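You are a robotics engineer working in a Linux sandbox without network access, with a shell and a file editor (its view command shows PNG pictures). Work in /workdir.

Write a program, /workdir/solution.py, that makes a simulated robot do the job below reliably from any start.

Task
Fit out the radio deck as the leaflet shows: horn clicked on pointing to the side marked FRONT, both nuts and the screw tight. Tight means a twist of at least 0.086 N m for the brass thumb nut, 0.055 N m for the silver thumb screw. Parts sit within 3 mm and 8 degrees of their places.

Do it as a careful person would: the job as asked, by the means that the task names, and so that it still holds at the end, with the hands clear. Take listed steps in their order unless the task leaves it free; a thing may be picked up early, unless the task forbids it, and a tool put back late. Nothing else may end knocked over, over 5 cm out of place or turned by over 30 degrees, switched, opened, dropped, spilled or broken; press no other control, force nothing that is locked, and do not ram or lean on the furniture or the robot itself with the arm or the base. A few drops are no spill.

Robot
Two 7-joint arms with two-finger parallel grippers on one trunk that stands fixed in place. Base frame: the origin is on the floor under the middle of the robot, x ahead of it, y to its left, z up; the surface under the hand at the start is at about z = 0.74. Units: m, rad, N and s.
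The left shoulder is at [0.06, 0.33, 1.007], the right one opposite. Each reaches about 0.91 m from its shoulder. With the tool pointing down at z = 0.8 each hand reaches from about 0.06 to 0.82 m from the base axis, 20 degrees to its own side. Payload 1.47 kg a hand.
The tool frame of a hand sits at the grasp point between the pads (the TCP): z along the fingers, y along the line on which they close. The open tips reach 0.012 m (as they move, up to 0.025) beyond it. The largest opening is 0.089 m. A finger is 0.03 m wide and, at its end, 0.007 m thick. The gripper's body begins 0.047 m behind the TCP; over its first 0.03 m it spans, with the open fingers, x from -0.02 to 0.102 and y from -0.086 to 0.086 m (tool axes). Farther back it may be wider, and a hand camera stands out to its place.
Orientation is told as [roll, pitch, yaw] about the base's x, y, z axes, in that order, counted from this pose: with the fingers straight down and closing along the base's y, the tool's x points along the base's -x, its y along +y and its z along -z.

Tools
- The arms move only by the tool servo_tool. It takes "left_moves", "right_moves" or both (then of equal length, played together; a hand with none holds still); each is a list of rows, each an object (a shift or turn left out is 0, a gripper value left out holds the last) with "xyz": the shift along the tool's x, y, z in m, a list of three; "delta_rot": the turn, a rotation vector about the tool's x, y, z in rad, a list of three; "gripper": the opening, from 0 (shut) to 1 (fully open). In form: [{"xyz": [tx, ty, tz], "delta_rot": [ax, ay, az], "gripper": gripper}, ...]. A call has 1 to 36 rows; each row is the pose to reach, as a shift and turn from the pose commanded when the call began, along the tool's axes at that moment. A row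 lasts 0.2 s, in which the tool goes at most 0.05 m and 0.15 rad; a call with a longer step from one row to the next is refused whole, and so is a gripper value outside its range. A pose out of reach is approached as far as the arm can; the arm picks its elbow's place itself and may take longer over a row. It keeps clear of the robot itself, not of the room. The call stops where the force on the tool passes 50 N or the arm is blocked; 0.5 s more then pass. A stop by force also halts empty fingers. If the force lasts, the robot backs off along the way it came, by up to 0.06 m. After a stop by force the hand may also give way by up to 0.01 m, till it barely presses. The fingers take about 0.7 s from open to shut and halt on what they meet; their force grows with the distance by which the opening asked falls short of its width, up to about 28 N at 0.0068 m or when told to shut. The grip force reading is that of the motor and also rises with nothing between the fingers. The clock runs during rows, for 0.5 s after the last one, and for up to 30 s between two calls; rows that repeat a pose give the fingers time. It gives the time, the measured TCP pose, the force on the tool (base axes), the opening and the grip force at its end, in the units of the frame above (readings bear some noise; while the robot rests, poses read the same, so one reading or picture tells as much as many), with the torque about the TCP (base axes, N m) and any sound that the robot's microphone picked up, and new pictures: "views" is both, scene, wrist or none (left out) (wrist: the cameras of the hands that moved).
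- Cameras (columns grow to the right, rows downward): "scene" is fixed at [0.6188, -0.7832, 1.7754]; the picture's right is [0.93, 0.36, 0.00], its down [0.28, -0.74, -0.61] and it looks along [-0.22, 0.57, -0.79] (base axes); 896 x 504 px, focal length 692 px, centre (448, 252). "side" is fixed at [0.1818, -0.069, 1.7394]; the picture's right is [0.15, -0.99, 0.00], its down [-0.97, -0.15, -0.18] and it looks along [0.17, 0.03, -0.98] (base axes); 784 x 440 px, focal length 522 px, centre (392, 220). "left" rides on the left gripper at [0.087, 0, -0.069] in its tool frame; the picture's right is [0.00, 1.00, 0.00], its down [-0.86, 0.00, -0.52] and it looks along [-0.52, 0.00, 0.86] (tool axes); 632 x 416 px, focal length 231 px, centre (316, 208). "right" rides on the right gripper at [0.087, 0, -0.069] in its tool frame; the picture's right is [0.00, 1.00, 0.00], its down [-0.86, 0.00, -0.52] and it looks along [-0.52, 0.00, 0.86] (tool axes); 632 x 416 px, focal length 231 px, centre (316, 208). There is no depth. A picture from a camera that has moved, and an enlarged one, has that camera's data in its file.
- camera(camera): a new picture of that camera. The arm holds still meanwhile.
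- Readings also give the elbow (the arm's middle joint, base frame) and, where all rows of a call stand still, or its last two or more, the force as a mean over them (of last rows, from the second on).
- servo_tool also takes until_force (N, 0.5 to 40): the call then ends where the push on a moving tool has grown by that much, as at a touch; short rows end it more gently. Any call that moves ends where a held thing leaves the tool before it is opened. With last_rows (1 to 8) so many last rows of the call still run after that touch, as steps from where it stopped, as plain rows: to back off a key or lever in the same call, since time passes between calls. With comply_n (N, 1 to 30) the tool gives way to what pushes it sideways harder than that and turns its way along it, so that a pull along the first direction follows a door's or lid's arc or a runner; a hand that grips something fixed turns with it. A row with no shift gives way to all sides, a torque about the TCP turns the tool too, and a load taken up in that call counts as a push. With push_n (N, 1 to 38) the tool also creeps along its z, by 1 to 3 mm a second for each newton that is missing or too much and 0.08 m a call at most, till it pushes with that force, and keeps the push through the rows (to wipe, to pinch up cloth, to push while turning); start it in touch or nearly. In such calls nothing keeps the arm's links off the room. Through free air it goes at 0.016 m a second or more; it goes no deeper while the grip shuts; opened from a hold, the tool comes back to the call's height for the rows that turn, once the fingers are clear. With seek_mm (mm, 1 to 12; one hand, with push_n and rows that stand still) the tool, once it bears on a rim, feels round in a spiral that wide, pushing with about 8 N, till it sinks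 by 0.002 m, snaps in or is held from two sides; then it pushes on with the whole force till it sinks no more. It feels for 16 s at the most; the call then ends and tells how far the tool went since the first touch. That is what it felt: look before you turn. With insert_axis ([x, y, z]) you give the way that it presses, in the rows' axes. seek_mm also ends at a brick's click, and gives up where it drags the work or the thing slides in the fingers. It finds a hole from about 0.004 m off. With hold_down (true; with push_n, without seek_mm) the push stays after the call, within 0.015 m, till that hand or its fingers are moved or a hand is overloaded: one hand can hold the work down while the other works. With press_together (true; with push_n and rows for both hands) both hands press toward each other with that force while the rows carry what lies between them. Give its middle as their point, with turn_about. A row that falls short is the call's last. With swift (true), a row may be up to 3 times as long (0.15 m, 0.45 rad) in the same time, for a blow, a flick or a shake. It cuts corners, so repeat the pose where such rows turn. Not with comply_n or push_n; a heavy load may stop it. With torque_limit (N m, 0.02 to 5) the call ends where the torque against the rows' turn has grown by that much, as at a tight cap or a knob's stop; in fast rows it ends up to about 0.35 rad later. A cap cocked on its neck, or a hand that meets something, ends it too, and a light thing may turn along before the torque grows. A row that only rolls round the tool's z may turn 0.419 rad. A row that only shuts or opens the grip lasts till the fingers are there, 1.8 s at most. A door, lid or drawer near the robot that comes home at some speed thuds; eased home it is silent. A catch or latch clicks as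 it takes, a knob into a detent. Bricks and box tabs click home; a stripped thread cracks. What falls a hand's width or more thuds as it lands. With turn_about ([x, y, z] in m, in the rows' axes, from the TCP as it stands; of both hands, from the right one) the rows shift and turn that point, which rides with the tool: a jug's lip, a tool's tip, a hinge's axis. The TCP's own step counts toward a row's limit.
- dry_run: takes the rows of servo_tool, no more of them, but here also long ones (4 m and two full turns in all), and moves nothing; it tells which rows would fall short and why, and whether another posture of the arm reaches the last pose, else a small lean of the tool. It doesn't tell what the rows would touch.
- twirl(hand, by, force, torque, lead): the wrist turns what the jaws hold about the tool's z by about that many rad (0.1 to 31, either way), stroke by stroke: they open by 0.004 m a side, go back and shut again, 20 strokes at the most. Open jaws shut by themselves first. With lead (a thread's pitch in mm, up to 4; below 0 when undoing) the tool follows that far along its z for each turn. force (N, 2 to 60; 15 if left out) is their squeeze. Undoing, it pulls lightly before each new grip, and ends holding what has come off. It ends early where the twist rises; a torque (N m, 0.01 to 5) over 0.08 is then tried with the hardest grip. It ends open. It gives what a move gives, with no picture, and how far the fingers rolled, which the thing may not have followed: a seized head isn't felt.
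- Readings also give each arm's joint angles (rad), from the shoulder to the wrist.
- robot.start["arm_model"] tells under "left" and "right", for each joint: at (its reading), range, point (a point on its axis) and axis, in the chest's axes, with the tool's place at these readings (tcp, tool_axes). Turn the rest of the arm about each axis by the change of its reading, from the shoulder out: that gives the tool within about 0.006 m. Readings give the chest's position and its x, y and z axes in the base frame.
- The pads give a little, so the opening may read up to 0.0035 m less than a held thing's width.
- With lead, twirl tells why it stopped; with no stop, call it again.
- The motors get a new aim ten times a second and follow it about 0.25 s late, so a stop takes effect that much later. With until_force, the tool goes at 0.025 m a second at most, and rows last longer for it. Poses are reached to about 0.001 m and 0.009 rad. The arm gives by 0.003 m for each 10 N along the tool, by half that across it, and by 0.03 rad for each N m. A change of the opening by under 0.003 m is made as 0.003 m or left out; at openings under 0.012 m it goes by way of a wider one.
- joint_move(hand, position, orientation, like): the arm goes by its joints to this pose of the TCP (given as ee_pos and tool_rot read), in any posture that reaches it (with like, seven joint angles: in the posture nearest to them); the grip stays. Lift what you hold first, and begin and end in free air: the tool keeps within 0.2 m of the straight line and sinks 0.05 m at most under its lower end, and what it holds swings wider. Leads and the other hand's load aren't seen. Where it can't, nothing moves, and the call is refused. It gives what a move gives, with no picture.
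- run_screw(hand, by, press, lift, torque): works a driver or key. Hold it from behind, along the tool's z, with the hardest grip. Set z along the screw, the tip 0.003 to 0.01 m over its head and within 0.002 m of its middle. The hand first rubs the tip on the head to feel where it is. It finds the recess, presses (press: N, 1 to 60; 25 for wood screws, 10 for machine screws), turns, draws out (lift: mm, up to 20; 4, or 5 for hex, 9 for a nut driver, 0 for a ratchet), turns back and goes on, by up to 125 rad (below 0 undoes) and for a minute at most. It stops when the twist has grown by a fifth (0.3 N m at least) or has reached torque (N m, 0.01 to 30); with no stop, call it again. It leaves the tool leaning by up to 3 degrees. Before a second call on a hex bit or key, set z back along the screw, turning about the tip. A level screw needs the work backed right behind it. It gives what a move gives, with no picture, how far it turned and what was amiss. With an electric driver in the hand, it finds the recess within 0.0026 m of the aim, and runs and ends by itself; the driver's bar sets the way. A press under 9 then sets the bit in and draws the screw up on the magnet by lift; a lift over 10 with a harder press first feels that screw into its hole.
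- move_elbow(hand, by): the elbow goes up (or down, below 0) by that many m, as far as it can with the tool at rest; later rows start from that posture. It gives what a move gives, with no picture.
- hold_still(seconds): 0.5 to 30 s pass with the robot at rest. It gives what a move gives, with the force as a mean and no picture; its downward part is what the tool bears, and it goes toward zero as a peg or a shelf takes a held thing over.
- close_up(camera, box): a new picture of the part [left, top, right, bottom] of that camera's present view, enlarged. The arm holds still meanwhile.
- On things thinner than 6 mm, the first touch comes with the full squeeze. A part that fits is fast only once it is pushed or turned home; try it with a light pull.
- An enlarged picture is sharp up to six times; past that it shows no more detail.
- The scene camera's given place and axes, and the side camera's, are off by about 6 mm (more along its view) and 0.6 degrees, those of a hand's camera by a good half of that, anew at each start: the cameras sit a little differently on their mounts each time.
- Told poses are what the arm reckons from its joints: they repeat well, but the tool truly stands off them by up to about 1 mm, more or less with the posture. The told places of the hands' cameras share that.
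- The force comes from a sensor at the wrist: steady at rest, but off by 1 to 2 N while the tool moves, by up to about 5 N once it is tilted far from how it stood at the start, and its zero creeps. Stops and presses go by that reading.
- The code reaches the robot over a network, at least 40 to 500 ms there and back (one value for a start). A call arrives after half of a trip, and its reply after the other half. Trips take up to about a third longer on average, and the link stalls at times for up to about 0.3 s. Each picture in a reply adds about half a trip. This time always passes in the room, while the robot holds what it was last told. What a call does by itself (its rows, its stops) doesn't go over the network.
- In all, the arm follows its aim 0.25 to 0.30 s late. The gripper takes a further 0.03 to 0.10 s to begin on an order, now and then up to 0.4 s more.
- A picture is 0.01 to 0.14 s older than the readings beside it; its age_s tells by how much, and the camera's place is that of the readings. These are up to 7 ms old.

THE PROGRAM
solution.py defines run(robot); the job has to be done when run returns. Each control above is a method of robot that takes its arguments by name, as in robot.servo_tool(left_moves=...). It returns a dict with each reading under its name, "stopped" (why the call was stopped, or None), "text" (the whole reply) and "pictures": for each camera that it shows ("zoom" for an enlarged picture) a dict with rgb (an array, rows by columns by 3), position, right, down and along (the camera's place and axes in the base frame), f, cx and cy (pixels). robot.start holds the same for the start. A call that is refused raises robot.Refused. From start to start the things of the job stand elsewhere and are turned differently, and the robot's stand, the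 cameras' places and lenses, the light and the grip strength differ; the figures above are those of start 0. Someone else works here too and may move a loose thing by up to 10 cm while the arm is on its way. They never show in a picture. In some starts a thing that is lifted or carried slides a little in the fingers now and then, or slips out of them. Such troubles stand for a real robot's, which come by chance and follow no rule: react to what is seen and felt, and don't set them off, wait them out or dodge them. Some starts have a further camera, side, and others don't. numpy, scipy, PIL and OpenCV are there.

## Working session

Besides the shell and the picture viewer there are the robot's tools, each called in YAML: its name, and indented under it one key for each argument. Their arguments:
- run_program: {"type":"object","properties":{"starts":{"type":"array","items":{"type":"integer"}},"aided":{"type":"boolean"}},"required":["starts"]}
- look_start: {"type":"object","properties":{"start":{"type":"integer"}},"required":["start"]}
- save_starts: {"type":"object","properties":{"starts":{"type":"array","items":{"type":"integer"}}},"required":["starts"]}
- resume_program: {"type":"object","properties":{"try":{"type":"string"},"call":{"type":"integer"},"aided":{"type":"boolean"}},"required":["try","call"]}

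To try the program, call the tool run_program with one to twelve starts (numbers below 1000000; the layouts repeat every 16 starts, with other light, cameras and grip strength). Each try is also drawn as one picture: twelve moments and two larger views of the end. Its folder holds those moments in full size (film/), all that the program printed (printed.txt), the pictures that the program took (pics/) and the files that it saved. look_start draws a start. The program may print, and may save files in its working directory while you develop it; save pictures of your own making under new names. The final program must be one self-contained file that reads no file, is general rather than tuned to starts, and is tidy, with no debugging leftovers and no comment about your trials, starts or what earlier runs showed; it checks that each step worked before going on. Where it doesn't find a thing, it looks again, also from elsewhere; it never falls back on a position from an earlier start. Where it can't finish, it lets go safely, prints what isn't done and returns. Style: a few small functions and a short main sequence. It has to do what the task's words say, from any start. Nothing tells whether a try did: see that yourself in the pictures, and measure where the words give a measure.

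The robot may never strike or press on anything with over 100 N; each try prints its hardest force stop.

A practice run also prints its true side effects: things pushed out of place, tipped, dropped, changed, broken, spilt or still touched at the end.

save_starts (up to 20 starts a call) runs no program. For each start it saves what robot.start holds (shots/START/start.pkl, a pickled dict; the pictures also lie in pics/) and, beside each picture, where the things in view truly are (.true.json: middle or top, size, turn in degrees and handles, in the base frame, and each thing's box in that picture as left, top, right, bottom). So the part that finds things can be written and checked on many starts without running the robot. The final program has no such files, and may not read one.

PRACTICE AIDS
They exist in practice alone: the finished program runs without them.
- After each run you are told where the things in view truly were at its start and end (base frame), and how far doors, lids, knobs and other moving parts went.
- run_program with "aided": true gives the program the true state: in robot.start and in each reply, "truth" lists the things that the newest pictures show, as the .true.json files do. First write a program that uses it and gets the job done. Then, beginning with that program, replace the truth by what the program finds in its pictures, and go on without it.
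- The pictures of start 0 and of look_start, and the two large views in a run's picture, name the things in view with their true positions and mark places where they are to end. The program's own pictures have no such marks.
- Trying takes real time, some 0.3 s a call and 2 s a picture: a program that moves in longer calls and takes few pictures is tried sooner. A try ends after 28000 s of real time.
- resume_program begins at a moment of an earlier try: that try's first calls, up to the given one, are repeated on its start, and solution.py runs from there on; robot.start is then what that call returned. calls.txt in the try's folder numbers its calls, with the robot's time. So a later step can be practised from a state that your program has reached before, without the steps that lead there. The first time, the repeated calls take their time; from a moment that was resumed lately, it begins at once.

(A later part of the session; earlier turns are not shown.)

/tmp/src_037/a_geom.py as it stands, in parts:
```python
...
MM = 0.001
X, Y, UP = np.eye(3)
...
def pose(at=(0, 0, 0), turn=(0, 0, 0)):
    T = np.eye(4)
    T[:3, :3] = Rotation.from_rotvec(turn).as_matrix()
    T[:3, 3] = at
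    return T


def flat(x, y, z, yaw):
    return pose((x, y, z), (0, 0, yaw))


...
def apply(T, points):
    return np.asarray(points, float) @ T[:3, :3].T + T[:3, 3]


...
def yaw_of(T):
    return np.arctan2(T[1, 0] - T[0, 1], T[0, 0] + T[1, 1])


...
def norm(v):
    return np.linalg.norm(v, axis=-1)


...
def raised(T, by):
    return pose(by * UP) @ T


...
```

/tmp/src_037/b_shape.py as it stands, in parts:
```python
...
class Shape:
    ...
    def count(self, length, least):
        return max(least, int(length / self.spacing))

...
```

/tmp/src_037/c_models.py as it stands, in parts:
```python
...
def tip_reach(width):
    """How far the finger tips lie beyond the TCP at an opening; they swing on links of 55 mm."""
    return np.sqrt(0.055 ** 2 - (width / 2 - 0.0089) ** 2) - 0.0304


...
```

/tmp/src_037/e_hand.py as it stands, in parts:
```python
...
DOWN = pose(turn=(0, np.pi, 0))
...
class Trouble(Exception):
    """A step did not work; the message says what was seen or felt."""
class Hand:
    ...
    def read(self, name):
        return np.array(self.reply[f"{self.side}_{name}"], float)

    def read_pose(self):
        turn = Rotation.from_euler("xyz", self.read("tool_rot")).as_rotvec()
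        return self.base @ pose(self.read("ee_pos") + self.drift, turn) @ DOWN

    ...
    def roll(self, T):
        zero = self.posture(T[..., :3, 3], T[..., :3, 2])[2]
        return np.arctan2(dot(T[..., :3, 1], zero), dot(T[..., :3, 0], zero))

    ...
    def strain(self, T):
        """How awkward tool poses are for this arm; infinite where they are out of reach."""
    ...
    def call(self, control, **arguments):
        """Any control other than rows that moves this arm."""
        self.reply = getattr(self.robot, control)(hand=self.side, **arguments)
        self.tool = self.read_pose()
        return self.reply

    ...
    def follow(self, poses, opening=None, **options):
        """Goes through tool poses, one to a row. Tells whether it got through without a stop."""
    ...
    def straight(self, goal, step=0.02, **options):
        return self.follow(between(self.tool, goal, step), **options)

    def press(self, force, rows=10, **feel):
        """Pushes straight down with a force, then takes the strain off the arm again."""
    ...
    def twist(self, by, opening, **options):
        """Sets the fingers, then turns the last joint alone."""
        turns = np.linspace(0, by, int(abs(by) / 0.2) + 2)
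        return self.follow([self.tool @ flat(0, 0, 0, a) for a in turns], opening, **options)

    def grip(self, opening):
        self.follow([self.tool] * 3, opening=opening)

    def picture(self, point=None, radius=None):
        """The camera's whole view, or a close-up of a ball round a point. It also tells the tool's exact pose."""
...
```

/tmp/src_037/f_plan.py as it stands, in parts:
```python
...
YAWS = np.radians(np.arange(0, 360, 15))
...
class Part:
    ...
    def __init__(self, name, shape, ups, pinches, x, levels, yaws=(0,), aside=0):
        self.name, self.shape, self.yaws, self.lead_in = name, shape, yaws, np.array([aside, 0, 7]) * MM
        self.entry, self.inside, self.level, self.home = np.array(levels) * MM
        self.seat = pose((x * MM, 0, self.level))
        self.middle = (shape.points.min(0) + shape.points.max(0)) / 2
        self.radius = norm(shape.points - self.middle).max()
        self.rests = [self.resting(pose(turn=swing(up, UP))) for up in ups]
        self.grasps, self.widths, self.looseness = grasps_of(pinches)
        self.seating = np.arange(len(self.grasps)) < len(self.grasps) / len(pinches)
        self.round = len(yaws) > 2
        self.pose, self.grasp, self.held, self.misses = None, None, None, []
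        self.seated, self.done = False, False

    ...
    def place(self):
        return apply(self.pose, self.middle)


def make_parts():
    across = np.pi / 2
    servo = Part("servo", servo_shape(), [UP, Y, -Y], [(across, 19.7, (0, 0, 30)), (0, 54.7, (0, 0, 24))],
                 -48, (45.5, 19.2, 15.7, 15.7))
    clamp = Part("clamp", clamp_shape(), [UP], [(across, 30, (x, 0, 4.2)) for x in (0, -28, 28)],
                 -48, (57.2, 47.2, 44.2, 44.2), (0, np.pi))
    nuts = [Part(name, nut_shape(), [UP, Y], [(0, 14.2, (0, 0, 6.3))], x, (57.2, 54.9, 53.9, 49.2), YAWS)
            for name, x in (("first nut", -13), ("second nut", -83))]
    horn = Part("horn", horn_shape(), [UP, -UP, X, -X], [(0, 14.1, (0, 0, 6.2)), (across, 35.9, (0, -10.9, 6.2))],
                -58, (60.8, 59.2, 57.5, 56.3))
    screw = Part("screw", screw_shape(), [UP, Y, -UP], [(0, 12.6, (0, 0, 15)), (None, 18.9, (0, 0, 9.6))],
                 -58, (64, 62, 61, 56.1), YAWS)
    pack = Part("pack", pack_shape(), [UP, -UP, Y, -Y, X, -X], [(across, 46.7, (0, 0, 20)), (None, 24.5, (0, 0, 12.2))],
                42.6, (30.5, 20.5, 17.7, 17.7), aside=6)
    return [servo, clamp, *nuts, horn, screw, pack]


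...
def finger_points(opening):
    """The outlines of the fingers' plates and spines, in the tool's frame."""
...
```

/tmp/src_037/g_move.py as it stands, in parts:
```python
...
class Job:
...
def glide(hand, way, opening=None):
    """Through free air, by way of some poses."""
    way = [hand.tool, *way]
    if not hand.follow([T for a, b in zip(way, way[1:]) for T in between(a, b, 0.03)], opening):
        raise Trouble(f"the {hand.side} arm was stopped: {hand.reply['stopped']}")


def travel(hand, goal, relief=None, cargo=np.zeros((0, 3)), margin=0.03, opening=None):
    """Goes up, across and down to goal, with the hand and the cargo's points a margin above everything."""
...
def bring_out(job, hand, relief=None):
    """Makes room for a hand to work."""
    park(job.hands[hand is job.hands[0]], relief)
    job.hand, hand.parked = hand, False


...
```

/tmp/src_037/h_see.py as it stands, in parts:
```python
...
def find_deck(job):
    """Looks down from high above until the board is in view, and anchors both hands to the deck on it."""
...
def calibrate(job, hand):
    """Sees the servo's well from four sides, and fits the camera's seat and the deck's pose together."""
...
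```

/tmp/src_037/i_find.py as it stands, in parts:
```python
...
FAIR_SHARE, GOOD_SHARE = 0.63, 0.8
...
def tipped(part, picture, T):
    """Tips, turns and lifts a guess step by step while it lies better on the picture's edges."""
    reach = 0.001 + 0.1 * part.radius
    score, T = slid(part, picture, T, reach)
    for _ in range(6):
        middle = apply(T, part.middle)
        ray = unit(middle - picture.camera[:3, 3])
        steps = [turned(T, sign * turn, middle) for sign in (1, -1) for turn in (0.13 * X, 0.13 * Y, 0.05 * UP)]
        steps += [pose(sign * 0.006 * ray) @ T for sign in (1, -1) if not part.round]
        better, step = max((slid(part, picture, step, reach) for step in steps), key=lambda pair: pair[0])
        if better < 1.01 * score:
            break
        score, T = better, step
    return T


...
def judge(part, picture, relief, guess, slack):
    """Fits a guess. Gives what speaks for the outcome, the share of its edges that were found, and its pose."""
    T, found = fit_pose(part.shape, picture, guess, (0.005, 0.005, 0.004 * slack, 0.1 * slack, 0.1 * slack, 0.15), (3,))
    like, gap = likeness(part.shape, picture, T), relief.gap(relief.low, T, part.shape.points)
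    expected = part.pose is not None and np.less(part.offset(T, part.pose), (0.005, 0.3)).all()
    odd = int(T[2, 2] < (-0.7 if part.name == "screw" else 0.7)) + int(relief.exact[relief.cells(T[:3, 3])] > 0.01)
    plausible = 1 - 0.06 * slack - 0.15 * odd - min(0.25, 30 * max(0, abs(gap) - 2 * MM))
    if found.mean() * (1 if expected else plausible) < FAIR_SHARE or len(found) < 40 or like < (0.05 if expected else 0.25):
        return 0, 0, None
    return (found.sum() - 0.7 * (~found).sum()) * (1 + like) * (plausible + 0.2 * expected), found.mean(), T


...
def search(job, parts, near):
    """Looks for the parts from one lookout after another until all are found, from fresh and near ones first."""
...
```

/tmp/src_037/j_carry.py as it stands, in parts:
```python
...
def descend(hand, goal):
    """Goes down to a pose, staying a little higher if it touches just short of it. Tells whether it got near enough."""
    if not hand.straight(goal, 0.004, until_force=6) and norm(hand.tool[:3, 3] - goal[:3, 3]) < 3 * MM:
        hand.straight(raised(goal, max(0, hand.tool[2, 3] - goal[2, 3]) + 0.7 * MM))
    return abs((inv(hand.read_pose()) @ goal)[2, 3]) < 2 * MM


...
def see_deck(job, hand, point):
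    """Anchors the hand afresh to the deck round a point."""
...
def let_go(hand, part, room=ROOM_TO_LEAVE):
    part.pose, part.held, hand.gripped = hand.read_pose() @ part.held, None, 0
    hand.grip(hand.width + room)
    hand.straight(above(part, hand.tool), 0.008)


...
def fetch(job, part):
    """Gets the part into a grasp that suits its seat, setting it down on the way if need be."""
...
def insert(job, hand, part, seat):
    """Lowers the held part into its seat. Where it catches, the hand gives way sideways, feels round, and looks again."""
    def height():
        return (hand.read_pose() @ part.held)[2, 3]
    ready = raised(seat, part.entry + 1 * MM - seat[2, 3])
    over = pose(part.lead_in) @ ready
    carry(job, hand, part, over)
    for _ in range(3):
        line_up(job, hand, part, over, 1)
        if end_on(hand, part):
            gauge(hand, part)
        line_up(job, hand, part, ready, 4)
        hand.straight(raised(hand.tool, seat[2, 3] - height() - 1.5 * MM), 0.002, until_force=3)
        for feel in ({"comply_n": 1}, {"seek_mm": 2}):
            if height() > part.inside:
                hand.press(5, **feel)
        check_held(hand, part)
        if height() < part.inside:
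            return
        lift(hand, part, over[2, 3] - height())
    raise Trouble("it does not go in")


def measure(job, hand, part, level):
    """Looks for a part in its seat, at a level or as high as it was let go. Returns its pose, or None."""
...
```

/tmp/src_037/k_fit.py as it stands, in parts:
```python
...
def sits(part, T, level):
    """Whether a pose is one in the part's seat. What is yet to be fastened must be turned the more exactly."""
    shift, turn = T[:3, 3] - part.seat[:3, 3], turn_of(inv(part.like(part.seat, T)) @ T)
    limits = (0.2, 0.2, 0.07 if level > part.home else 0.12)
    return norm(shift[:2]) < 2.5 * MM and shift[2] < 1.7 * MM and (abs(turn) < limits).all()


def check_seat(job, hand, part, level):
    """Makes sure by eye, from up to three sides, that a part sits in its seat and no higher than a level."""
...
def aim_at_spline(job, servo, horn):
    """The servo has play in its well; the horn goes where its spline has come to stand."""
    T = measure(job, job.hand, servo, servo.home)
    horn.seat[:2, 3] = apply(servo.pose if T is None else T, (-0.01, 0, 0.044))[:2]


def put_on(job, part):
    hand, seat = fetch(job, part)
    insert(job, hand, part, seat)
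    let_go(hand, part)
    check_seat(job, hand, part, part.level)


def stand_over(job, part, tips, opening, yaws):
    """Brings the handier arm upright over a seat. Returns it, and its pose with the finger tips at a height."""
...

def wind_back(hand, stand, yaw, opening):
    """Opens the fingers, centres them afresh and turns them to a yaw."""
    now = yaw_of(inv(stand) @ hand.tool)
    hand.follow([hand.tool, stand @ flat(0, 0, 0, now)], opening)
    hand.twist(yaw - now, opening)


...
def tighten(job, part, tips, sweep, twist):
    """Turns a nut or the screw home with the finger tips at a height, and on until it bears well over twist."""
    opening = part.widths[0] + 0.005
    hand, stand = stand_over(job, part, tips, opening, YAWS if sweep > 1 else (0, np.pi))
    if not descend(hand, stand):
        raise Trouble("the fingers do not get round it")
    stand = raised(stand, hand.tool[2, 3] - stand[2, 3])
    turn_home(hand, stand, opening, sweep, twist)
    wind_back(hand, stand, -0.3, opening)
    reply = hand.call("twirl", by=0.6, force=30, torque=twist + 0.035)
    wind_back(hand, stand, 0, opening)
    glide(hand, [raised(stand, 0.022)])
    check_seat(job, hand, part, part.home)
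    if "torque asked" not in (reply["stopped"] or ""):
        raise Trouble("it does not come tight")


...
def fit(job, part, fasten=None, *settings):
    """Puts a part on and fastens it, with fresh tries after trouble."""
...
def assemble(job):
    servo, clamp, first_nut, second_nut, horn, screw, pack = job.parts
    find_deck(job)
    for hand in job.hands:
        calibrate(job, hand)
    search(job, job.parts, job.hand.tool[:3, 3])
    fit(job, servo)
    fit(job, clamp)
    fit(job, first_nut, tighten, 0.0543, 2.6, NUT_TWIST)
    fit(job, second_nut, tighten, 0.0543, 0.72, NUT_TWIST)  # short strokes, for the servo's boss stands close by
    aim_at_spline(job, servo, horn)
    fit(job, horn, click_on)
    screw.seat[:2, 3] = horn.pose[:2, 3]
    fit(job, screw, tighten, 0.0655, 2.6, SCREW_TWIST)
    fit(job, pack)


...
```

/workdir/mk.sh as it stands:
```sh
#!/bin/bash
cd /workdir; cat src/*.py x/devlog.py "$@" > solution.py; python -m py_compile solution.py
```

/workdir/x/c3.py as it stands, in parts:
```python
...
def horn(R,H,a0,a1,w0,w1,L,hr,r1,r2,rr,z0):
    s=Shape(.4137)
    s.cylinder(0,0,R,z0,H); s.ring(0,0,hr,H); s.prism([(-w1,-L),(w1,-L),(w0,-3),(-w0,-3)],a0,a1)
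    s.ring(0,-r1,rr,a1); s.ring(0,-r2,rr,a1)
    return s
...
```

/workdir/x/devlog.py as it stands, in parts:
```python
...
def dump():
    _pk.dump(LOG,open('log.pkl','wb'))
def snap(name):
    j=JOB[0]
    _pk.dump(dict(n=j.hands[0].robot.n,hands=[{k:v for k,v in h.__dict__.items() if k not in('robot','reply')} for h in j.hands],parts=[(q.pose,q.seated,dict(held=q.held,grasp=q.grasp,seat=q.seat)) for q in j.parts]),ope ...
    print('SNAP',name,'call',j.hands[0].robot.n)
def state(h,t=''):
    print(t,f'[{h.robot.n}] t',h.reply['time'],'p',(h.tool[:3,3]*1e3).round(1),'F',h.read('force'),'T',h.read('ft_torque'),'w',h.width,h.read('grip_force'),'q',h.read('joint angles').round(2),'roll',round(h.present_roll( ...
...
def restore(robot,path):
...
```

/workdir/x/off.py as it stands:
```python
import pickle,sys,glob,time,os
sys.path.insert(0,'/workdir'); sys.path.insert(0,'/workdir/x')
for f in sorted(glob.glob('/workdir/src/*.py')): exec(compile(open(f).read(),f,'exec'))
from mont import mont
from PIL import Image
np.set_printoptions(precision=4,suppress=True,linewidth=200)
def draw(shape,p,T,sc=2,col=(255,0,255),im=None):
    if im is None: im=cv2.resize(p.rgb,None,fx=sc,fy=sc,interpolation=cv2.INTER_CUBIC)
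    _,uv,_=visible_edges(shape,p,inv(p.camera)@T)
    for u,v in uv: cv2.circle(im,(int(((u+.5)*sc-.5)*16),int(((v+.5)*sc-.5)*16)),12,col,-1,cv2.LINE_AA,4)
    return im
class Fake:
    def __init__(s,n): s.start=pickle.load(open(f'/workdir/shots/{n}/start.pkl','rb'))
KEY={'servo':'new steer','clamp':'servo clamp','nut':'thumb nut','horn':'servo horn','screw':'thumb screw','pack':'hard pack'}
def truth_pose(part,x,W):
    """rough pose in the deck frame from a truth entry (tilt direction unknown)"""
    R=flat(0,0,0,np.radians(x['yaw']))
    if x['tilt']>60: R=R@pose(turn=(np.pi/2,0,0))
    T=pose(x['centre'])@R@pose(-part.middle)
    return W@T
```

```bash
cd /workdir && python - <<'E'
import re
def sub(f,a,b):
    s=open(f).read(); assert s.count(a)==1,(f,a,s.count(a)); open(f,'w').write(s.replace(a,b))
sub('src/i_find.py','''    plausible = 1 - 0.06 * slack - 0.15 * odd - min(0.25, 30 * max(0, abs(gap) - 2 * MM))
    if found.mean() * (1 if expected else plausible) < FAIR_SHARE or len(found) < 40 or like < (0.05 if expected else 0.25):
        return 0, 0, None
    return (found.sum() - 0.7 * (~found).sum()) * (1 + like) * (plausible + 0.2 * expected), found.mean(), T
''','''    doubt = 0.06 * slack + 0.15 * odd + min(0.25, 30 * max(0, abs(gap) - 2 * MM))
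    trust = 1 if expected else 1 - doubt * min(1, 230 / len(found))
    if found.mean() * trust < FAIR_SHARE or len(found) < 40 or like < (0.05 if expected else 0.25):
        return 0, 0, None
    return (found.sum() - 0.7 * (~found).sum()) * (1 + like) * (1 - doubt + 0.2 * expected), found.mean(), T
''')
sub('src/f_plan.py','-58, (64, 62, 61, 56.1), YAWS)','-58, (64, 62, 60.1, 56.1), YAWS)')
sub('src/f_plan.py','self.seated, self.done = False, False','self.seated, self.fast, self.done = False, False, False')
sub('src/j_carry.py','''        for feel in ({"comply_n": 1}, {"seek_mm": 2}):
            if height() > part.inside:
                hand.press(5, **feel)
''','''        hand.press(5, comply_n=1)
        if height() > part.inside:
            hand.press(5, seek_mm=2)
''')
s=open('src/k_fit.py').read()
a=s.index('def put_on'); b=s.index('def wind_back')
s=s[:a]+'''def stand_over(job, tips, opening, yaws):
    """Brings the handier arm upright over a place. Returns it, and its pose with the finger tips there."""
    relief = job.relief()
    stands = [flat(*tips + tip_reach(opening) * UP, yaw) @ DOWN for yaw in yaws]
    hand, stand = min(((hand, T) for hand in job.hands for T in stands),
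                      key=lambda pair: 0.5 * pair[0].parked + pair[0].strain(pair[1]) + 0.2 * abs(pair[0].roll(pair[1])))
    bring_out(job, hand, relief)
    travel(hand, raised(stand, 0.022), relief, margin=0.006, opening=max(opening, 0.018))
    see_deck(job, hand, tips)
    return hand, stand


def point_to_front(job, horn):
    """The horn swivels on the spline as it is let go. Shutting the fingers on its arm sets it straight."""
    hand, stand = stand_over(job, horn.seat[:3, 3] - 0.029 * Y + 2 * MM * UP, 0.045, (0, np.pi))
    stand = stand @ flat(0, 0, 0, 0)
    if descend(hand, stand):
        hand.grip(0.018)
        hand.grip(0)
        hand.grip(0.03)
    glide(hand, [raised(stand, 0.022)])


def put_on(job, part):
    hand, seat = fetch(job, part)
    insert(job, hand, part, seat)
    let_go(hand, part)
    if part.name == "horn":
        point_to_front(job, part)
    check_seat(job, job.hand, part, part.level)


def click_on(job, horn):
    """Presses on the horn's hub with the shut fingers, harder and harder until it snaps onto the spline."""
    hand, stand = stand_over(job, np.r_[horn.seat[:2, 3], 0.068], 0, YAWS)
    hand.grip(0)
    hand.straight(stand, 0.005)
    hand.straight(raised(stand, -0.008), 0.002, until_force=2)
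    horn.fast = horn.fast or any("snap" in hand.press(force, comply_n=1) for force in (12, 22, 28, 34))
    top = hand.tool[2, 3] - tip_reach(0)
    glide(hand, [raised(stand, 0.02)])
    hand.grip(0.025)
    check_seat(job, hand, horn, horn.home)
    if not horn.fast and top > horn.entry + 3.2 * MM:
        horn.seated = False
        raise Trouble("it does not click on")


'''+s[b:]
s=s.replace('    stand = stand @ flat(0, 0, 0, 0)\n','')
open('src/k_fit.py','w').write(s)
sub('src/k_fit.py','stand_over(job, part, tips, opening, YAWS if','stand_over(job, np.r_[part.seat[:2, 3], tips], opening, YAWS if')
sub('src/k_fit.py','''    reply = hand.call("twirl", by=0.6, force=30, torque=twist + 0.035)
''','''    part.fast = "torque asked" in (hand.call("twirl", by=0.6, force=30, torque=twist + 0.035)["stopped"] or "")
''')
sub('src/k_fit.py','''    if "torque asked" not in (reply["stopped"] or ""):
''','''    if not part.fast:
''')
sub('src/k_fit.py','''    for _ in range(6):
        try:
            if not part.seated:''','''    for _ in range(10):
        try:
            if not (part.seated or part.fast):''')
sub('src/k_fit.py','0.07 if level > part.home else 0.12','0.07 if level > part.home else 0.135')
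E
python - <<'E'
exec(open('/workdir/x/off.py').read())
print(flat(0,0,0,0)@DOWN)
E
cat > x/r5.py <<'E'
def run(robot):
    job=restore(robot,'037_start34/snap_to_first.pkl'); hand=job.hands[0]; hand.tool=hand.read_pose(); hand.parked=False; job.hand=hand
    state(hand,'begin'); hand.picture(np.array([-.02,0,.055]),.03)
    hand.grip(0); state(hand,'shut'); hand.picture(np.array([-.02,0,.055]),.03)
    for k in range(13):
        hand.follow([hand.tool@flat(0,0,0,.2)]*2,torque_limit=.3); T=hand.read_pose()
        P=apply(T,finger_points(hand.width)); P=P[(P[:,0]<-.0279)&(abs(P[:,1])<.00985)]
        print(k,'yaw %.2f'%yaw_of(T@DOWN),(T[:3,3]*1e3).round(1),'tilt',(T[:2,2]*57.3).round(1),'low %.1f'%(P[:,2].min()*1e3 if len(P) else 0),hand.read('force'),hand.read('ft_torque'),hand.width,hand.read('joint angles').round(2),hand.reply['stopped'] or '')
        if k in(6,12): hand.picture(np.array([-.02,0,.055]),.03)
    dump()
E
./mk.sh x/r5.py; sed -n '245,253p' runs/037_start34/calls.txt | cut -c1-200
```

```text
[[-1.  0.  0.  0.]
 [ 0.  1.  0.  0.]
 [-0.  0. -1.  0.]
 [ 0.  0.  0.  1.]]
245 466.5 s servo_tool
246 467.7 s servo_tool
247 471.2 s servo_tool
248 475.1 s servo_tool
249 476.3 s servo_tool
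250 479.9 s servo_tool
251 483.9 s servo_tool
252 485.2 s servo_tool
253 488.6 s servo_tool
```

resume_program:
  try: "037_start34"
  call: 250
  aided: true

```text
start 34: the program ran to its end; ended at 499 s after 18 calls; force stops 0; side effects: sd nut0 is still touched; picture: runs/039_start34/film.png
truly, at the start (base frame, m): new steering servo middle [0.708, 0.004, 0.772], turned 113.0 degrees; blue servo clamp middle [0.655, 0.166, 0.76], turned -90.0 degrees; yellow hard pack middle [0.476, -0.071, 0.759], turned 23.0 degrees; brass thumb nut middle [0.565, 0.22, 0.754], turned -90.0 degrees; brass thumb nut middle [0.565, 0.165, 0.754], turned -90.0 degrees; red servo horn middle [0.661, 0.085, 0.754], turned -90.0 degrees; silver thumb screw middle [0.581, -0.234, 0.756], turned -23.0 degrees; radio deck middle [0.61, -0.05, 0.778], turned -90.0 degrees; green parts board middle [0.61, -0.05, 0.749], turned -90.0 degrees; beige tent roll middle [0.512, 0.37, 0.761], turned -90.0 degrees; yellow tool chest middle [0.605, 0.365, 0.764], turned -90.0 degrees; green jerry can middle [0.525, 0.448, 0.774], turned -90.0 degrees; white cool box lid middle [0.685, 0.38, 0.757], turned -90.0 degrees; red fire extinguisher middle [0.61, 0.435, 0.774], turned -90.0 degrees; radio deck leaflet middle [0.845, -0.051, 0.873], turned -91.0 degrees; red jerry can middle [0.525, 0.5, 0.774], turned -90.0 degrees
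truly, at the end (base frame, m): new steering servo middle [0.609, -0.001, 0.788], turned -90.0 degrees; blue servo clamp middle [0.609, -0.001, 0.797], turned -90.0 degrees; yellow hard pack middle [0.476, -0.071, 0.759], turned 23.0 degrees; brass thumb nut middle [0.61, -0.036, 0.805], turned 3.0 degrees; brass thumb nut middle [0.565, 0.165, 0.754], turned -90.0 degrees; red servo horn middle [0.661, 0.085, 0.754], turned -90.0 degrees; silver thumb screw middle [0.581, -0.235, 0.756], turned -92.0 degrees; radio deck middle [0.61, -0.049, 0.778], turned -90.0 degrees; green parts board middle [0.61, -0.05, 0.749], turned -90.0 degrees; radio deck leaflet middle [0.845, -0.051, 0.873], turned -91.0 degrees; yellow tool chest middle [0.605, 0.365, 0.764], turned -90.0 degrees; beige tent roll middle [0.512, 0.37, 0.761], turned -90.0 degrees; white cool box lid middle [0.685, 0.38, 0.757], turned -90.0 degrees
begin [191] t 479.9 p [-14.3   1.   79.3] F [ 0.2 -0.7  0.4] T [0.08 0.03 0.01] w 0.0189 0.1 q [ 0.6   0.8  -0.02  1.26  0.02  1.07  1.36] roll 1.37 
shut [193] t 481.7 p [-13.6   0.6  79. ] F [-0.8  0.6  0.1] T [0.04 0.06 0.02] w 0.0149 28.0 q [ 0.6   0.8  -0.02  1.27  0.02  1.07  1.36] roll 1.36 
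0 yaw -0.99 [-13.8   0.6  78.9] tilt [-0.1 -0.2] low 54.3 [0.6 0.  0.2] [0.07 0.09 0.  ] 0.0149 [ 0.57  0.8   0.02  1.26 -0.02  1.07  1.18] 
1 yaw -1.19 [-13.6   0.6  78.9] tilt [-0.1 -0.2] low 54.3 [-0.2  0.2  0.6] [0.03 0.03 0.01] 0.0149 [ 0.55  0.81  0.06  1.26 -0.05  1.07  0.99] 
2 yaw -1.39 [-13.6   0.6  78.8] tilt [ 0. -0.] low 54.2 [ 0.2 -0.5  0.1] [-0.05  0.02  0.  ] 0.0149 [ 0.53  0.81  0.09  1.27 -0.08  1.07  0.81] 
3 yaw -1.59 [-13.5   0.7  78.7] tilt [ 0. -0.] low 54.1 [ 0.4 -0.1  0.1] [-0.01  0.06 -0.01] 0.0149 [ 0.5   0.81  0.13  1.27 -0.11  1.07  0.62] 
4 yaw -1.79 [-13.4   0.7  78.7] tilt [ 0.1 -0. ] low 54.1 [ 0.4 -0.3  0.1] [-0.02  0.07 -0.01] 0.0149 [ 0.48  0.81  0.16  1.27 -0.13  1.07  0.44] 
5 yaw -1.99 [-13.3   0.6  78.6] tilt [ 0.1 -0. ] low 54.0 [ 0.4 -0.4  0.4] [-0.05  0.08 -0.01] 0.0149 [ 0.46  0.81  0.2   1.27 -0.17  1.08  0.25] 
6 yaw -2.19 [-13.3   0.6  78.6] tilt [ 0.2 -0.1] low 53.9 [-0.2 -0.6  0.2] [ 0.03  0.02 -0.02] 0.0149 [ 0.43  0.82  0.24  1.26 -0.19  1.08  0.07] 
7 yaw -2.39 [-13.1   0.4  78.6] tilt [0. 0.] low 54.0 [-0.5 -2.7  0. ] [-0.01  0.06  0.  ] 0.0149 [ 0.41  0.82  0.27  1.27 -0.22  1.08 -0.12] 
8 yaw -2.59 [-13.2   0.3  78.6] tilt [ 0.2 -0. ] low 54.0 [-0.9 -2.7  0.4] [-0.06  0.11  0.01] 0.0149 [ 0.36  0.83  0.34  1.27 -0.28  1.09 -0.29] 
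9 yaw -2.79 [-13.1   0.2  78.6] tilt [0.2 0. ] low 54.0 [-1.3 -2.8  0.4] [0.01 0.05 0.01] 0.0149 [ 0.34  0.84  0.37  1.27 -0.31  1.09 -0.48] 
10 yaw -2.99 [-13.1   0.1  78.6] tilt [ 0.2 -0. ] low 54.4 [-0.4 -3.2  0.1] [0.01 0.12 0.01] 0.0149 [ 0.32  0.84  0.41  1.27 -0.34  1.09 -0.66] 
11 yaw 3.09 [-13.2  -0.1  78.5] tilt [ 0.2 -0. ] low 55.4 [-2.  -2.   0.9] [-0.08  0.06  0.  ] 0.0143 [ 0.3   0.85  0.44  1.26 -0.37  1.1  -0.85] 
12 yaw 2.89 [-13.3  -0.2  78.6] tilt [0.3 0. ] low 54.0 [-0.7 -3.2  0.3] [-0.07  0.14  0.01] 0.0143 [ 0.28  0.86  0.48  1.26 -0.4   1.11 -1.03]
```

```bash
cd /workdir && sed -i 's/tighten, 0.0543,/tighten, 0.0548,/' src/k_fit.py && cat > x/r4.py <<'E'
_ptf=point_to_front
def point_to_front(job,horn):
    measure(job,job.hand,horn,horn.level)
    for k in (-1,1):
        pass
    _ptf(job,horn)
_lg=let_go
def let_go(hand,part,*a):
    if part.name=='horn' and norm((part.pose-part.seat)[:2,3])<.004 and part.pose[2,3]<.06:
        hand.twist(TURN[0],0)
    _lg(hand,part,*a)
TURN=[0]
def run(robot):
    import traceback
    out=_sys.stdout; _sys.stdout=open('full.txt','w',buffering=1); res=[]
    try:
        job=Job(robot); servo,clamp,_,_,horn,screw,pack=job.parts
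        TURN[0]=[.2,-.2,.5,-.5][int(abs(robot.start['left_ee_pos'][0])*1e4)%4]
        find_deck(job)
        for hand in job.hands: calibrate(job,hand)
        search(job,job.parts,job.hand.tool[:3,3]); fit(job,servo); aim_at_spline(job,servo,horn); snap('to_horn')
        fit(job,horn,click_on)
    except Exception: traceback.print_exc(file=_sys.stdout); res.append('EXC')
    finally:
        _sys.stdout.close(); _sys.stdout=out; dump(); L=open('full.txt').read().split('SNAP to_horn')[-1].split('\n')
        print(TURN,res,' / '.join(l if l.startswith('horn:') else l.split('r[')[1].split('|')[0]+l.split('yaw')[-1] for l in L if l.startswith(('measure','horn:')) and 'r[' in l or l.startswith('horn:')))
E
./mk.sh x/r4.py
```

```text
(no output)
```

run_program:
  starts: [3,4,7,9,13]
  aided: true

```text
start 3: the program ran to its end; ended at 962 s after 652 calls; force stops 0; side effects: none; picture: runs/040_start3/film.png
truly, at the start (base frame, m): new steering servo middle [0.506, -0.039, 0.772], turned -99.0 degrees; blue servo clamp middle [0.455, 0.166, 0.76], turned -90.0 degrees; yellow hard pack middle [0.271, -0.171, 0.759], turned -179.0 degrees; brass thumb nut middle [0.367, 0.195, 0.754], turned 96.0 degrees; brass thumb nut middle [0.365, 0.165, 0.754], turned -90.0 degrees; red servo horn middle [0.461, 0.085, 0.754], turned -90.0 degrees; silver thumb screw middle [0.352, -0.172, 0.756], turned 151.0 degrees; radio deck leaflet middle [0.635, -0.049, 0.873], turned -89.0 degrees; radio deck middle [0.41, -0.05, 0.778], turned -90.0 degrees; green parts board middle [0.41, -0.05, 0.749], turned -90.0 degrees; yellow tool chest middle [0.405, 0.365, 0.764], turned -90.0 degrees; white cool box lid middle [0.485, 0.38, 0.757],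 turned -90.0 degrees
truly, at the end (base frame, m): new steering servo middle [0.409, -0.002, 0.788], turned -90.0 degrees; blue servo clamp middle [0.455, 0.166, 0.76], turned -90.0 degrees; yellow hard pack middle [0.271, -0.171, 0.759], turned -179.0 degrees; brass thumb nut middle [0.367, 0.195, 0.754], turned 96.0 degrees; brass thumb nut middle [0.365, 0.165, 0.754], turned -90.0 degrees; red servo horn middle [0.399, 0.011, 0.811], turned -102.0 degrees; silver thumb screw middle [0.352, -0.172, 0.756], turned 151.0 degrees; radio deck middle [0.41, -0.05, 0.778], turned -90.0 degrees; green parts board middle [0.41, -0.05, 0.749], turned -90.0 degrees; radio deck leaflet middle [0.635, -0.049, 0.873], turned -89.0 degrees; yellow tool chest middle [0.405, 0.365, 0.764], turned -90.0 degrees; beige tent roll middle [0.312, 0.37, 0.761], turned -90.0 degrees; white cool box lid middle [0.485, 0.38, 0.757], turned -90.0 degrees; red fire extinguisher middle [0.41, 0.435, 0.774], turned -90.0 degrees
[0.2] ['EXC']   0.8  -0.1 -11.1]  -11 tilt 6 #51 / -0.  -0.2 -6.4]  -11 tilt 6 #54 /  1.2 -0.3 -9.9]  -11 tilt 6 #56 /  0.4 -0.3 -7.1]  -11 tilt 6 #58 / horn: it does not sit in its seat /   1.   -0.2 -17.2]  -17 tilt 6 #69 /   0.4  -0.4 -11.7]  -16 tilt 6 #72 /  -0.1   0.  -15.5]  -16 tilt 6 #74 /   0.1  -0.4 -11.9]  -16 tilt 6 #76 / horn: it does not sit in its seat /   1.   -0.1 -13. ]  -13 tilt 6 #88 /   0.2  -0.3 -11.9]  -16 tilt 6 #91 /   0.9   0.1 -15.2]  -16 tilt 6 #93 /   0.2  -0.4 -12.5]  -16 tilt 6 #95 / horn: it does not sit in its seat /   0.6  -0.  -14.9]  -15 tilt 6 #109 /   0.2  -0.4 -11.3]  -16 tilt 6 #112 /   1.1   0.1 -14.6]  -16 tilt 6 #114 /   0.3  -0.3 -11.9]  -16 tilt 6 #116 / horn: it does not sit in its seat /   0.8  -0.5 -21.3]  -21 tilt 6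 #128 /   0.3  -0.1 -18.4]  -22 tilt 6 #131 /   0.7  -0.1 -21.4]  -22 tilt 6 #133 /   0.4  -0.2 -19. ]  -22 tilt 6 #135 / horn: it does not sit in its seat /   1.1  -0.1 -15.2]  -15 tilt 6 #151 /   0.4  -0.3 -13.8]  -18 tilt 6 #154 /   1.1   0.1 -16.8]  -18 tilt 6 #156 /   0.1  -0.4 -14. ]  -18 tilt 6 #158 / horn: it does not sit in its seat /   0.8   0.  -11.4]  -12 tilt 6 #172 / -0.1 -0.5 -9.2]  -14 tilt 6 #175 /   0.7   0.1 -12.7]  -14 tilt 6 #177 /   0.2  -0.4 -10.1]  -14 tilt 6 #179 / horn: it does not sit in its seat /   1.1  -0.  -13. ]  -13 tilt 6 #195 / -0.  -0.6 -6.9]  -11 tilt 6 #198 /   1.2  -0.5 -10.4]  -11 tilt 6 #200 /  0.2 -0.5 -7.6]  -11 tilt 6 #202 / horn: it does not sit in its seat /   0.8  -0.3 -19.2]  -19 tilt 6 #213 /   0.4  -0.1 -14.4]  -18 tilt 6 #216 /   0.7   0.1 -17.1]  -18 tilt 6 #218 /   0.5  -0.2 -14.7]  -18 tilt 6 #220 / horn: it does not sit in its seat /   1.   -0.1 -13.3]  -13 tilt 6 #234 / -0.1 -0.5 -7.8]  -12 tilt 6 #237 /   1.3   0.1 -11.2]  -12 tilt 6 #239 /  0.  -0.5 -8.5]  -12 tilt 6 #241 / horn: it does not sit in its seat

start 4: the program ran to its end; ended at 684 s after 447 calls; force stops 0; side effects: none; picture: runs/040_start4/film.png
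truly, at the start (base frame, m): new steering servo middle [0.797, -0.071, 0.772], turned 39.0 degrees; blue servo clamp middle [0.755, 0.266, 0.76], turned -90.0 degrees; yellow hard pack middle [0.686, -0.217, 0.762], turned 0.0 degrees; brass thumb nut middle [0.665, 0.32, 0.754], turned -90.0 degrees; brass thumb nut middle [0.673, 0.21, 0.754], turned 0.0 degrees; red servo horn middle [0.761, 0.185, 0.754], turned -90.0 degrees; silver thumb screw middle [0.672, -0.121, 0.756], turned 114.0 degrees; red jerry can middle [0.625, 0.6, 0.774], turned -90.0 degrees; green jerry can middle [0.625, 0.548, 0.774], turned -90.0 degrees; beige tent roll middle [0.612, 0.47, 0.761], turned -90.0 degrees; white gas bottle middle [0.71, 0.598, 0.772], turned -90.0 degrees; roof rack middle [0.7, 0.771, 0.785], turned -90.0 degrees; red fire extinguisher middle [0.71, 0.535, 0.774], turned -90.0 degrees; beige parts board middle [0.7, 0.77, 0.749], turned -90.0 degrees; yellow tool chest middle [0.705, 0.465, 0.764], turned -90.0 degrees; blue cool box middle [0.785, 0.58, 0.765], turned -90.0 degrees
truly, at the end (base frame, m): new steering servo middle [0.709, 0.098, 0.788], turned -90.0 degrees; blue servo clamp middle [0.755, 0.266, 0.76], turned -90.0 degrees; yellow hard pack middle [0.686, -0.217, 0.762], turned 0.0 degrees; brass thumb nut middle [0.665, 0.32, 0.754], turned -90.0 degrees; brass thumb nut middle [0.673, 0.21, 0.754], turned 0.0 degrees; red servo horn middle [0.698, 0.109, 0.81], turned -91.0 degrees; silver thumb screw middle [0.673, -0.12, 0.756], turned 25.0 degrees; radio deck middle [0.71, 0.05, 0.778], turned -90.0 degrees; green parts board middle [0.71, 0.05, 0.749], turned -90.0 degrees; radio deck leaflet middle [0.951, 0.083, 0.873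], turned -90.0 degrees; yellow tool chest middle [0.705, 0.465, 0.764], turned -90.0 degrees; beige tent roll middle [0.612, 0.47, 0.761], turned -90.0 degrees; white cool box lid middle [0.785, 0.48, 0.757], turned -90.0 degrees; red fire extinguisher middle [0.71, 0.535, 0.774], turned -90.0 degrees
[0.2] []   0.8  -0.1 -12.5]  -13 tilt 6 #58 / -0.  -0.1 -8.5]  -13 tilt 6 #61 /   0.3  -0.4 -12.7]  -13 tilt 6 #63 /   0.9   0.2 -15.3]  -13 tilt 6 #65 / horn: it does not sit in its seat /  0.2  0.  -1. ]  -0 tilt 93 #79 / horn: it does not sit in its seat /   0.9  -0.  -17.2]  -17 tilt 6 #104 /   0.1   0.1 -12.1]  -17 tilt 6 #107 /   0.6   0.2 -15.2]  -17 tilt 6 #109 /   0.5   0.2 -19. ]  -17 tilt 6 #111 / horn: it does not sit in its seat /  1.   0.  -8.8]  -9 tilt 6 #123 /  0.  -0.1 -5.6]  -10 tilt 6 #126 /  0.5 -0.1 -9.6]  -10 tilt 6 #128 /   0.8   0.3 -12.2]  -10 tilt 6 #130 / horn: it does not sit in its seat /  8.8  0.2 -0.8]  -0 tilt 6 #144 / 0.4 0.  2.3]  -2 tilt 6 #147 / -0.  -0.2 -1.6]  -1 tilt 0 #150

start 7: the program ran to its end; ended at 975 s after 731 calls; force stops 0; side effects: none; picture: runs/040_start7/film.png
truly, at the start (base frame, m): new steering servo middle [0.251, -0.126, 0.762], turned 131.0 degrees; blue servo clamp middle [0.455, 0.116, 0.76], turned -90.0 degrees; yellow hard pack middle [0.393, -0.395, 0.762], turned 150.0 degrees; brass thumb nut middle [0.365, 0.17, 0.754], turned -90.0 degrees; brass thumb nut middle [0.365, 0.115, 0.754], turned -90.0 degrees; red servo horn middle [0.461, 0.035, 0.754], turned -90.0 degrees; silver thumb screw middle [0.345, -0.245, 0.756], turned -169.0 degrees; radio deck leaflet middle [0.639, -0.102, 0.873], turned -90.0 degrees; radio deck middle [0.41, -0.1, 0.778], turned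 -90.0 degrees; green parts board middle [0.41, -0.1, 0.749], turned -90.0 degrees
truly, at the end (base frame, m): new steering servo middle [0.41, -0.052, 0.788], turned -90.0 degrees; blue servo clamp middle [0.455, 0.116, 0.76], turned -90.0 degrees; yellow hard pack middle [0.393, -0.395, 0.762], turned 150.0 degrees; brass thumb nut middle [0.365, 0.17, 0.754], turned -90.0 degrees; brass thumb nut middle [0.365, 0.115, 0.754], turned -90.0 degrees; red servo horn middle [0.399, -0.041, 0.811], turned -98.0 degrees; silver thumb screw middle [0.345, -0.246, 0.756], turned -80.0 degrees; radio deck middle [0.41, -0.1, 0.778], turned -90.0 degrees; green parts board middle [0.41, -0.1, 0.749], turned -90.0 degrees; radio deck leaflet middle [0.639, -0.102, 0.873], turned -90.0 degrees; red jerry can middle [0.325, 0.45, 0.774], turned -90.0 degrees; green jerry can middle [0.325, 0.398, 0.774], turned -90.0 degrees; white gas bottle middle [0.41, 0.448, 0.772], turned -90.0 degrees; red fire extinguisher middle [0.41, 0.385, 0.774], turned -90.0 degrees; roof rack middle [0.4, 0.621, 0.785], turned -90.0 degrees; beige parts board middle [0.4, 0.62, 0.749], turned -90.0 degrees
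[0.2] ['EXC']  0.8 -0.  -8.2]  -9 tilt 6 #63 /  0.1 -0.4 -5.9]  -10 tilt 6 #66 /  1.1 -0.4 -9.2]  -10 tilt 6 #68 / -0.  -0.2 -6.3]  -10 tilt 6 #70 / horn: it does not sit in its seat /   0.9  -0.1 -13.9]  -14 tilt 6 #85 / -0.1 -0.1 -9. ]  -14 tilt 6 #88 /   1.    0.  -12.7]  -14 tilt 6 #90 /  0.3 -0.2 -9.9]  -14 tilt 6 #92 / horn: it does not sit in its seat /   0.9  -0.  -12.9]  -13 tilt 6 #108 / -0.1 -0.2 -8.7]  -13 tilt 6 #111 /   0.5  -0.1 -12.3]  -13 tilt 6 #113 /  0.4 -0.2 -9.4]  -13 tilt 6 #115 / horn: it does not sit in its seat /   0.9  -0.1 -12.5]  -13 tilt 6 #131 /   0.6  -0.3 -17.2]  -14 tilt 6 #134 /   0.7   0.1 -16.9]  -14 tilt 6 #136 /   0.4  -0.2 -18.1]  -14 tilt 6 #138 / horn: it does not sit in its seat /  0.9  0.1 -8.9]  -10 tilt 6 #150 /  8.5 -1.  -6.3]  -9 tilt 6 #153 /   0.8  -0.  -11.1]  -9 tilt 6 #155 /  8.2 -1.  -6.6]  -9 tilt 6 #157 / horn: it does not sit in its seat /  0.8 -0.  -8.2]  -9 tilt 6 #171 /  8.5 -1.1 -8.8]  -11 tilt 6 #174 /   0.7   0.1 -13.8]  -11 tilt 6 #176 /   0.3  -0.2 -15.3]  -11 tilt 6 #178 / horn: it does not sit in its seat /  0.9 -0.  -9.7]  -10 tilt 6 #193 /  8.5 -0.8 -4.2]  -7 tilt 6 #196 /  9.3 -0.1 -4.4]  -7 tilt 6 #198 /  8.2 -0.8 -4.5]  -7 tilt 6 #200 / horn: it does not sit in its seat /   0.8  -0.1 -10.5]  -11 tilt 6 #214 /  8.6 -0.8 -4.6]  -7 tilt 6 #217 /  0.9 -0.  -9.3]  -7 tilt 6 #219 /  8.1 -0.9 -5.1]  -7 tilt 6 #221 / horn: it does not sit in its seat /   0.9  -0.1 -12.3]  -13 tilt 6 #235 /  8.4 -0.9 -6.2]  -9 tilt 6 #238 /   0.7  -0.  -11.2]  -9 tilt 6 #240 /  8.2 -1.  -6.7]  -9 tilt 6 #242 / horn: it does not sit in its seat /  0.8 -0.  -8.5]  -9 tilt 6 #269 /  8.5 -0.9 -4.9]  -8 tilt 6 #272 /  0.7 -0.  -9.7]  -8 tilt 6 #274 /  8.2 -1.  -5.3]  -8 tilt 6 #276 / horn: it does not sit in its seat

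start 9: the program ran to its end; ended at 1317 s after 810 calls; force stops 0; side effects: none; picture: runs/040_start9/film.png
truly, at the start (base frame, m): new steering servo middle [0.604, 0.06, 0.772], turned 170.0 degrees; blue servo clamp middle [0.755, 0.266, 0.76], turned -90.0 degrees; yellow hard pack middle [0.74, -0.201, 0.762], turned 136.0 degrees; brass thumb nut middle [0.665, 0.32, 0.754], turned -90.0 degrees; brass thumb nut middle [0.646, 0.244, 0.754], turned 170.0 degrees; red servo horn middle [0.761, 0.185, 0.754], turned -90.0 degrees; silver thumb screw middle [0.66, -0.09, 0.761], turned -90.0 degrees; red jerry can middle [0.625, 0.6, 0.774], turned -90.0 degrees; green jerry can middle [0.625, 0.548, 0.774], turned -90.0 degrees; beige tent roll middle [0.612, 0.47, 0.761], turned -90.0 degrees; radio deck middle [0.71, 0.05, 0.778], turned -90.0 degrees
truly, at the end (base frame, m): new steering servo middle [0.709, 0.098, 0.788], turned -90.0 degrees; blue servo clamp middle [0.755, 0.266, 0.76], turned -90.0 degrees; yellow hard pack middle [0.74, -0.201, 0.762], turned 136.0 degrees; brass thumb nut middle [0.665, 0.32, 0.754], turned -90.0 degrees; brass thumb nut middle [0.646, 0.244, 0.754], turned 170.0 degrees; red servo horn middle [0.698, 0.11, 0.81], turned -96.0 degrees; silver thumb screw middle [0.66, -0.09, 0.761], turned -90.0 degrees; radio deck middle [0.71, 0.05, 0.778], turned -90.0 degrees; green parts board middle [0.71, 0.05, 0.749], turned -90.0 degrees; radio deck leaflet middle [0.944, 0.044, 0.873], turned -91.0 degrees; yellow tool chest middle [0.705, 0.465, 0.764], turned -90.0 degrees; beige tent roll middle [0.612, 0.47, 0.761], turned -90.0 degrees; white cool box lid middle [0.785, 0.48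, 0.757], turned -90.0 degrees; red fire extinguisher middle [0.71, 0.535, 0.774], turned -90.0 degrees
[0.2] []   0.6  -0.1 -12.3]  -13 tilt 6 #56 / -0.2 -0.4 -9.8]  -15 tilt 6 #59 /   1.1  -0.2 -13.5]  -15 tilt 6 #61 /   0.7  -0.1 -17.6]  -15 tilt 6 #63 / horn: it does not sit in its seat /  7.6 -0.3 -0.6]  -12 tilt 6 #75 /  0.  -0.2 -6.9]  -11 tilt 6 #78 /   0.9  -0.4 -10.2]  -11 tilt 6 #80 /   0.7   0.1 -14.2]  -11 tilt 6 #82 / horn: it does not sit in its seat /  -0.   -0.2 -17.9]  -18 tilt 6 #97 /   0.2  -0.3 -16.5]  -21 tilt 6 #100 /   0.6   0.  -19.5]  -21 tilt 6 #102 /   0.8  -0.5 -23.5]  -21 tilt 6 #104 / horn: it does not sit in its seat / horn: it does not sit in its seat / horn: it does not sit in its seat /   0.9  -0.1 -10.6]  -11 tilt 6 #195 / -0.  -0.3 -7.7]  -12 tilt 6 #198 /   1.   -0.3 -11.3]  -12 tilt 6 #200 /   0.8  -0.2 -15. ]  -12 tilt 6 #202 / horn: it does not sit in its seat / -0.3 -0.1 -1.5]  -1 tilt 0 #215 /  0.1 -0.1 -1.5]  -1 tilt 0 #218 / -0.2 -0.2  0. ]  0 tilt 0 #221 / horn: it does not click on / horn: it slipped in the fingers /  0.  -0.4  0.3]  -0 tilt 0 #225 / -0.1 -0.4  0.2]  -0 tilt 0 #228 / horn: it does not click on /  8.6 -0.3 -4.5]  -4 tilt 6 #250 /  0.2 -0.4 -1.8]  -6 tilt 6 #253 / -0.2 -0.1 -6.3]  -6 tilt 0 #256

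start 13: the program ran to its end; ended at 463 s after 344 calls; force stops 0; side effects: none; picture: runs/040_start13/film.png
truly, at the start (base frame, m): new steering servo middle [0.302, 0.078, 0.762], turned 98.0 degrees; blue servo clamp middle [0.505, 0.116, 0.76], turned -90.0 degrees; yellow hard pack middle [0.432, -0.347, 0.762], turned -88.0 degrees; brass thumb nut middle [0.402, 0.17, 0.754], turned 1.0 degrees; brass thumb nut middle [0.407, 0.056, 0.754], turned -166.0 degrees; red servo horn middle [0.511, 0.035, 0.754], turned -90.0 degrees; silver thumb screw middle [0.389, -0.176, 0.756], turned 140.0 degrees; radio deck middle [0.46, -0.1, 0.778], turned -90.0 degrees; green parts board middle [0.46, -0.1, 0.749], turned -90.0 degrees; yellow tool chest middle [0.455, 0.315, 0.764], turned -90.0 degrees; beige tent roll middle [0.362, 0.32, 0.761], turned -90.0 degrees; radio deck leaflet middle [0.686, -0.121, 0.873], turned -89.0 degrees; white cool box lid middle [0.535, 0.33, 0.757], turned -90.0 degrees; red fire extinguisher middle [0.46, 0.385, 0.774], turned -90.0 degrees; green jerry can middle [0.375, 0.398, 0.774], turned -90.0 degrees; blue cool box middle [0.535, 0.43, 0.765], turned -90.0 degrees
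truly, at the end (base frame, m): new steering servo middle [0.46, -0.052, 0.788], turned -90.0 degrees; blue servo clamp middle [0.505, 0.116, 0.76], turned -90.0 degrees; yellow hard pack middle [0.432, -0.347, 0.762], turned -88.0 degrees; brass thumb nut middle [0.402, 0.17, 0.754], turned 1.0 degrees; brass thumb nut middle [0.407, 0.056, 0.754], turned -166.0 degrees; red servo horn middle [0.449, -0.042, 0.81], turned -93.0 degrees; silver thumb screw middle [0.389, -0.176, 0.756], turned -130.0 degrees; radio deck middle [0.46, -0.1, 0.778], turned -90.0 degrees; green parts board middle [0.46, -0.1, 0.749], turned -90.0 degrees; radio deck leaflet middle [0.686, -0.121, 0.873], turned -89.0 degrees; red jerry can middle [0.375, 0.45, 0.774], turned -90.0 degrees; green jerry can middle [0.375, 0.398, 0.774], turned -90.0 degrees; white gas bottle middle [0.46, 0.448, 0.772], turned -90.0 degrees; red fire extinguisher middle [0.46, 0.385, 0.774], turned -90.0 degrees; roof rack middle [0.45, 0.621, 0.785], turned -90.0 degrees; beige tent roll middle [0.362, 0.32, 0.761], turned -90.0 degrees
[0.2] []  0.9 -0.1 -9.2]  -10 tilt 6 #54 /  8.5 -1.  -6.1]  -9 tilt 6 #57 /   0.8  -0.  -11.1]  -9 tilt 6 #59 /   0.5  -0.4 -12.7]  -9 tilt 6 #61 / horn: it does not sit in its seat /  7.6 -0.1  2.9]  -11 tilt 6 #75 /  8.5 -1.  -5.7]  -8 tilt 6 #78 /   0.7  -0.1 -10.3]  -8 tilt 6 #80 /  8.2 -1.  -6. ]  -8 tilt 6 #82 / horn: it does not sit in its seat /  0.9 -0.1 -8.8]  -10 tilt 6 #94 /   0.7  -0.3 -12.5]  -9 tilt 6 #97 /   0.7   0.1 -11.8]  -9 tilt 6 #99 /   0.6  -0.3 -13.1]  -9 tilt 6 #101 / horn: it does not sit in its seat /  8.4 -0.3 -5.8]  -7 tilt 6 #113 /  0.7 -0.4 -7. ]  -4 tilt 6 #116 /  9.1  0.  -2.4]  -4 tilt 6 #118 / -0.   0.2 -3.4]  -3 tilt 0 #121
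```

```bash
cd /workdir && sed -n '/SNAP to_horn/,$p' runs/040_start3/full.txt | cut -c1-200 | sed -n '4,12p'; python x/m.py 040_start3:51:52:54,040_start7:63:64:66 x 3 560 nofit
```

```text
    until_force [115] t 233.1 part [-135.6   62.2   25.3] F [-0.5 -0.1 -0.1] T [ 0.02 -0.08 -0.01] w 0.014 
    until_force [135] t 249.3 part [-57.8  -0.6  59.9] F [-0.3  0.   0.2] T [ 0.01 -0.04 -0.01] w 0.014 stopped in row 3 (left hand): touch
    push_n,comply_n [136] t 252.1 part [-57.5  -0.3  59.8] F [-0.1  0.5  4.7] T [-0.01 -0.06 -0.01] w 0.014 
measure [143] horn est [-58.48  -0.79  57.59] r[  0.8  -0.1 -11.1] | true-est [-0.8  0.6 -0.6] yaw -11 tilt 6 #51
    until_force [148] t 269.4 tool [-57.8 -29.3  88.6] F [-0.4 -0.3  0.3] T [ 0.04 -0.06 -0.01] w 0.0449 stopped in row 6 (left hand): touch
measure [151] horn est [-57.85  -0.34  58.9 ] r[-0.  -0.2 -6.4] | true-est [-2.4 -0.1 -2. ] yaw -11 tilt 6 #54
measure [156] horn est [-58.69  -0.89  57.3 ] r[ 1.2 -0.3 -9.9] | true-est [-1.   0.8 -0.2] yaw -11 tilt 6 #56
measure [161] horn est [-58.72  -0.5   57.83] r[ 0.4 -0.3 -7.1] | true-est [-1.5  0.3 -0.9] yaw -11 tilt 6 #58
horn: it does not sit in its seat
```

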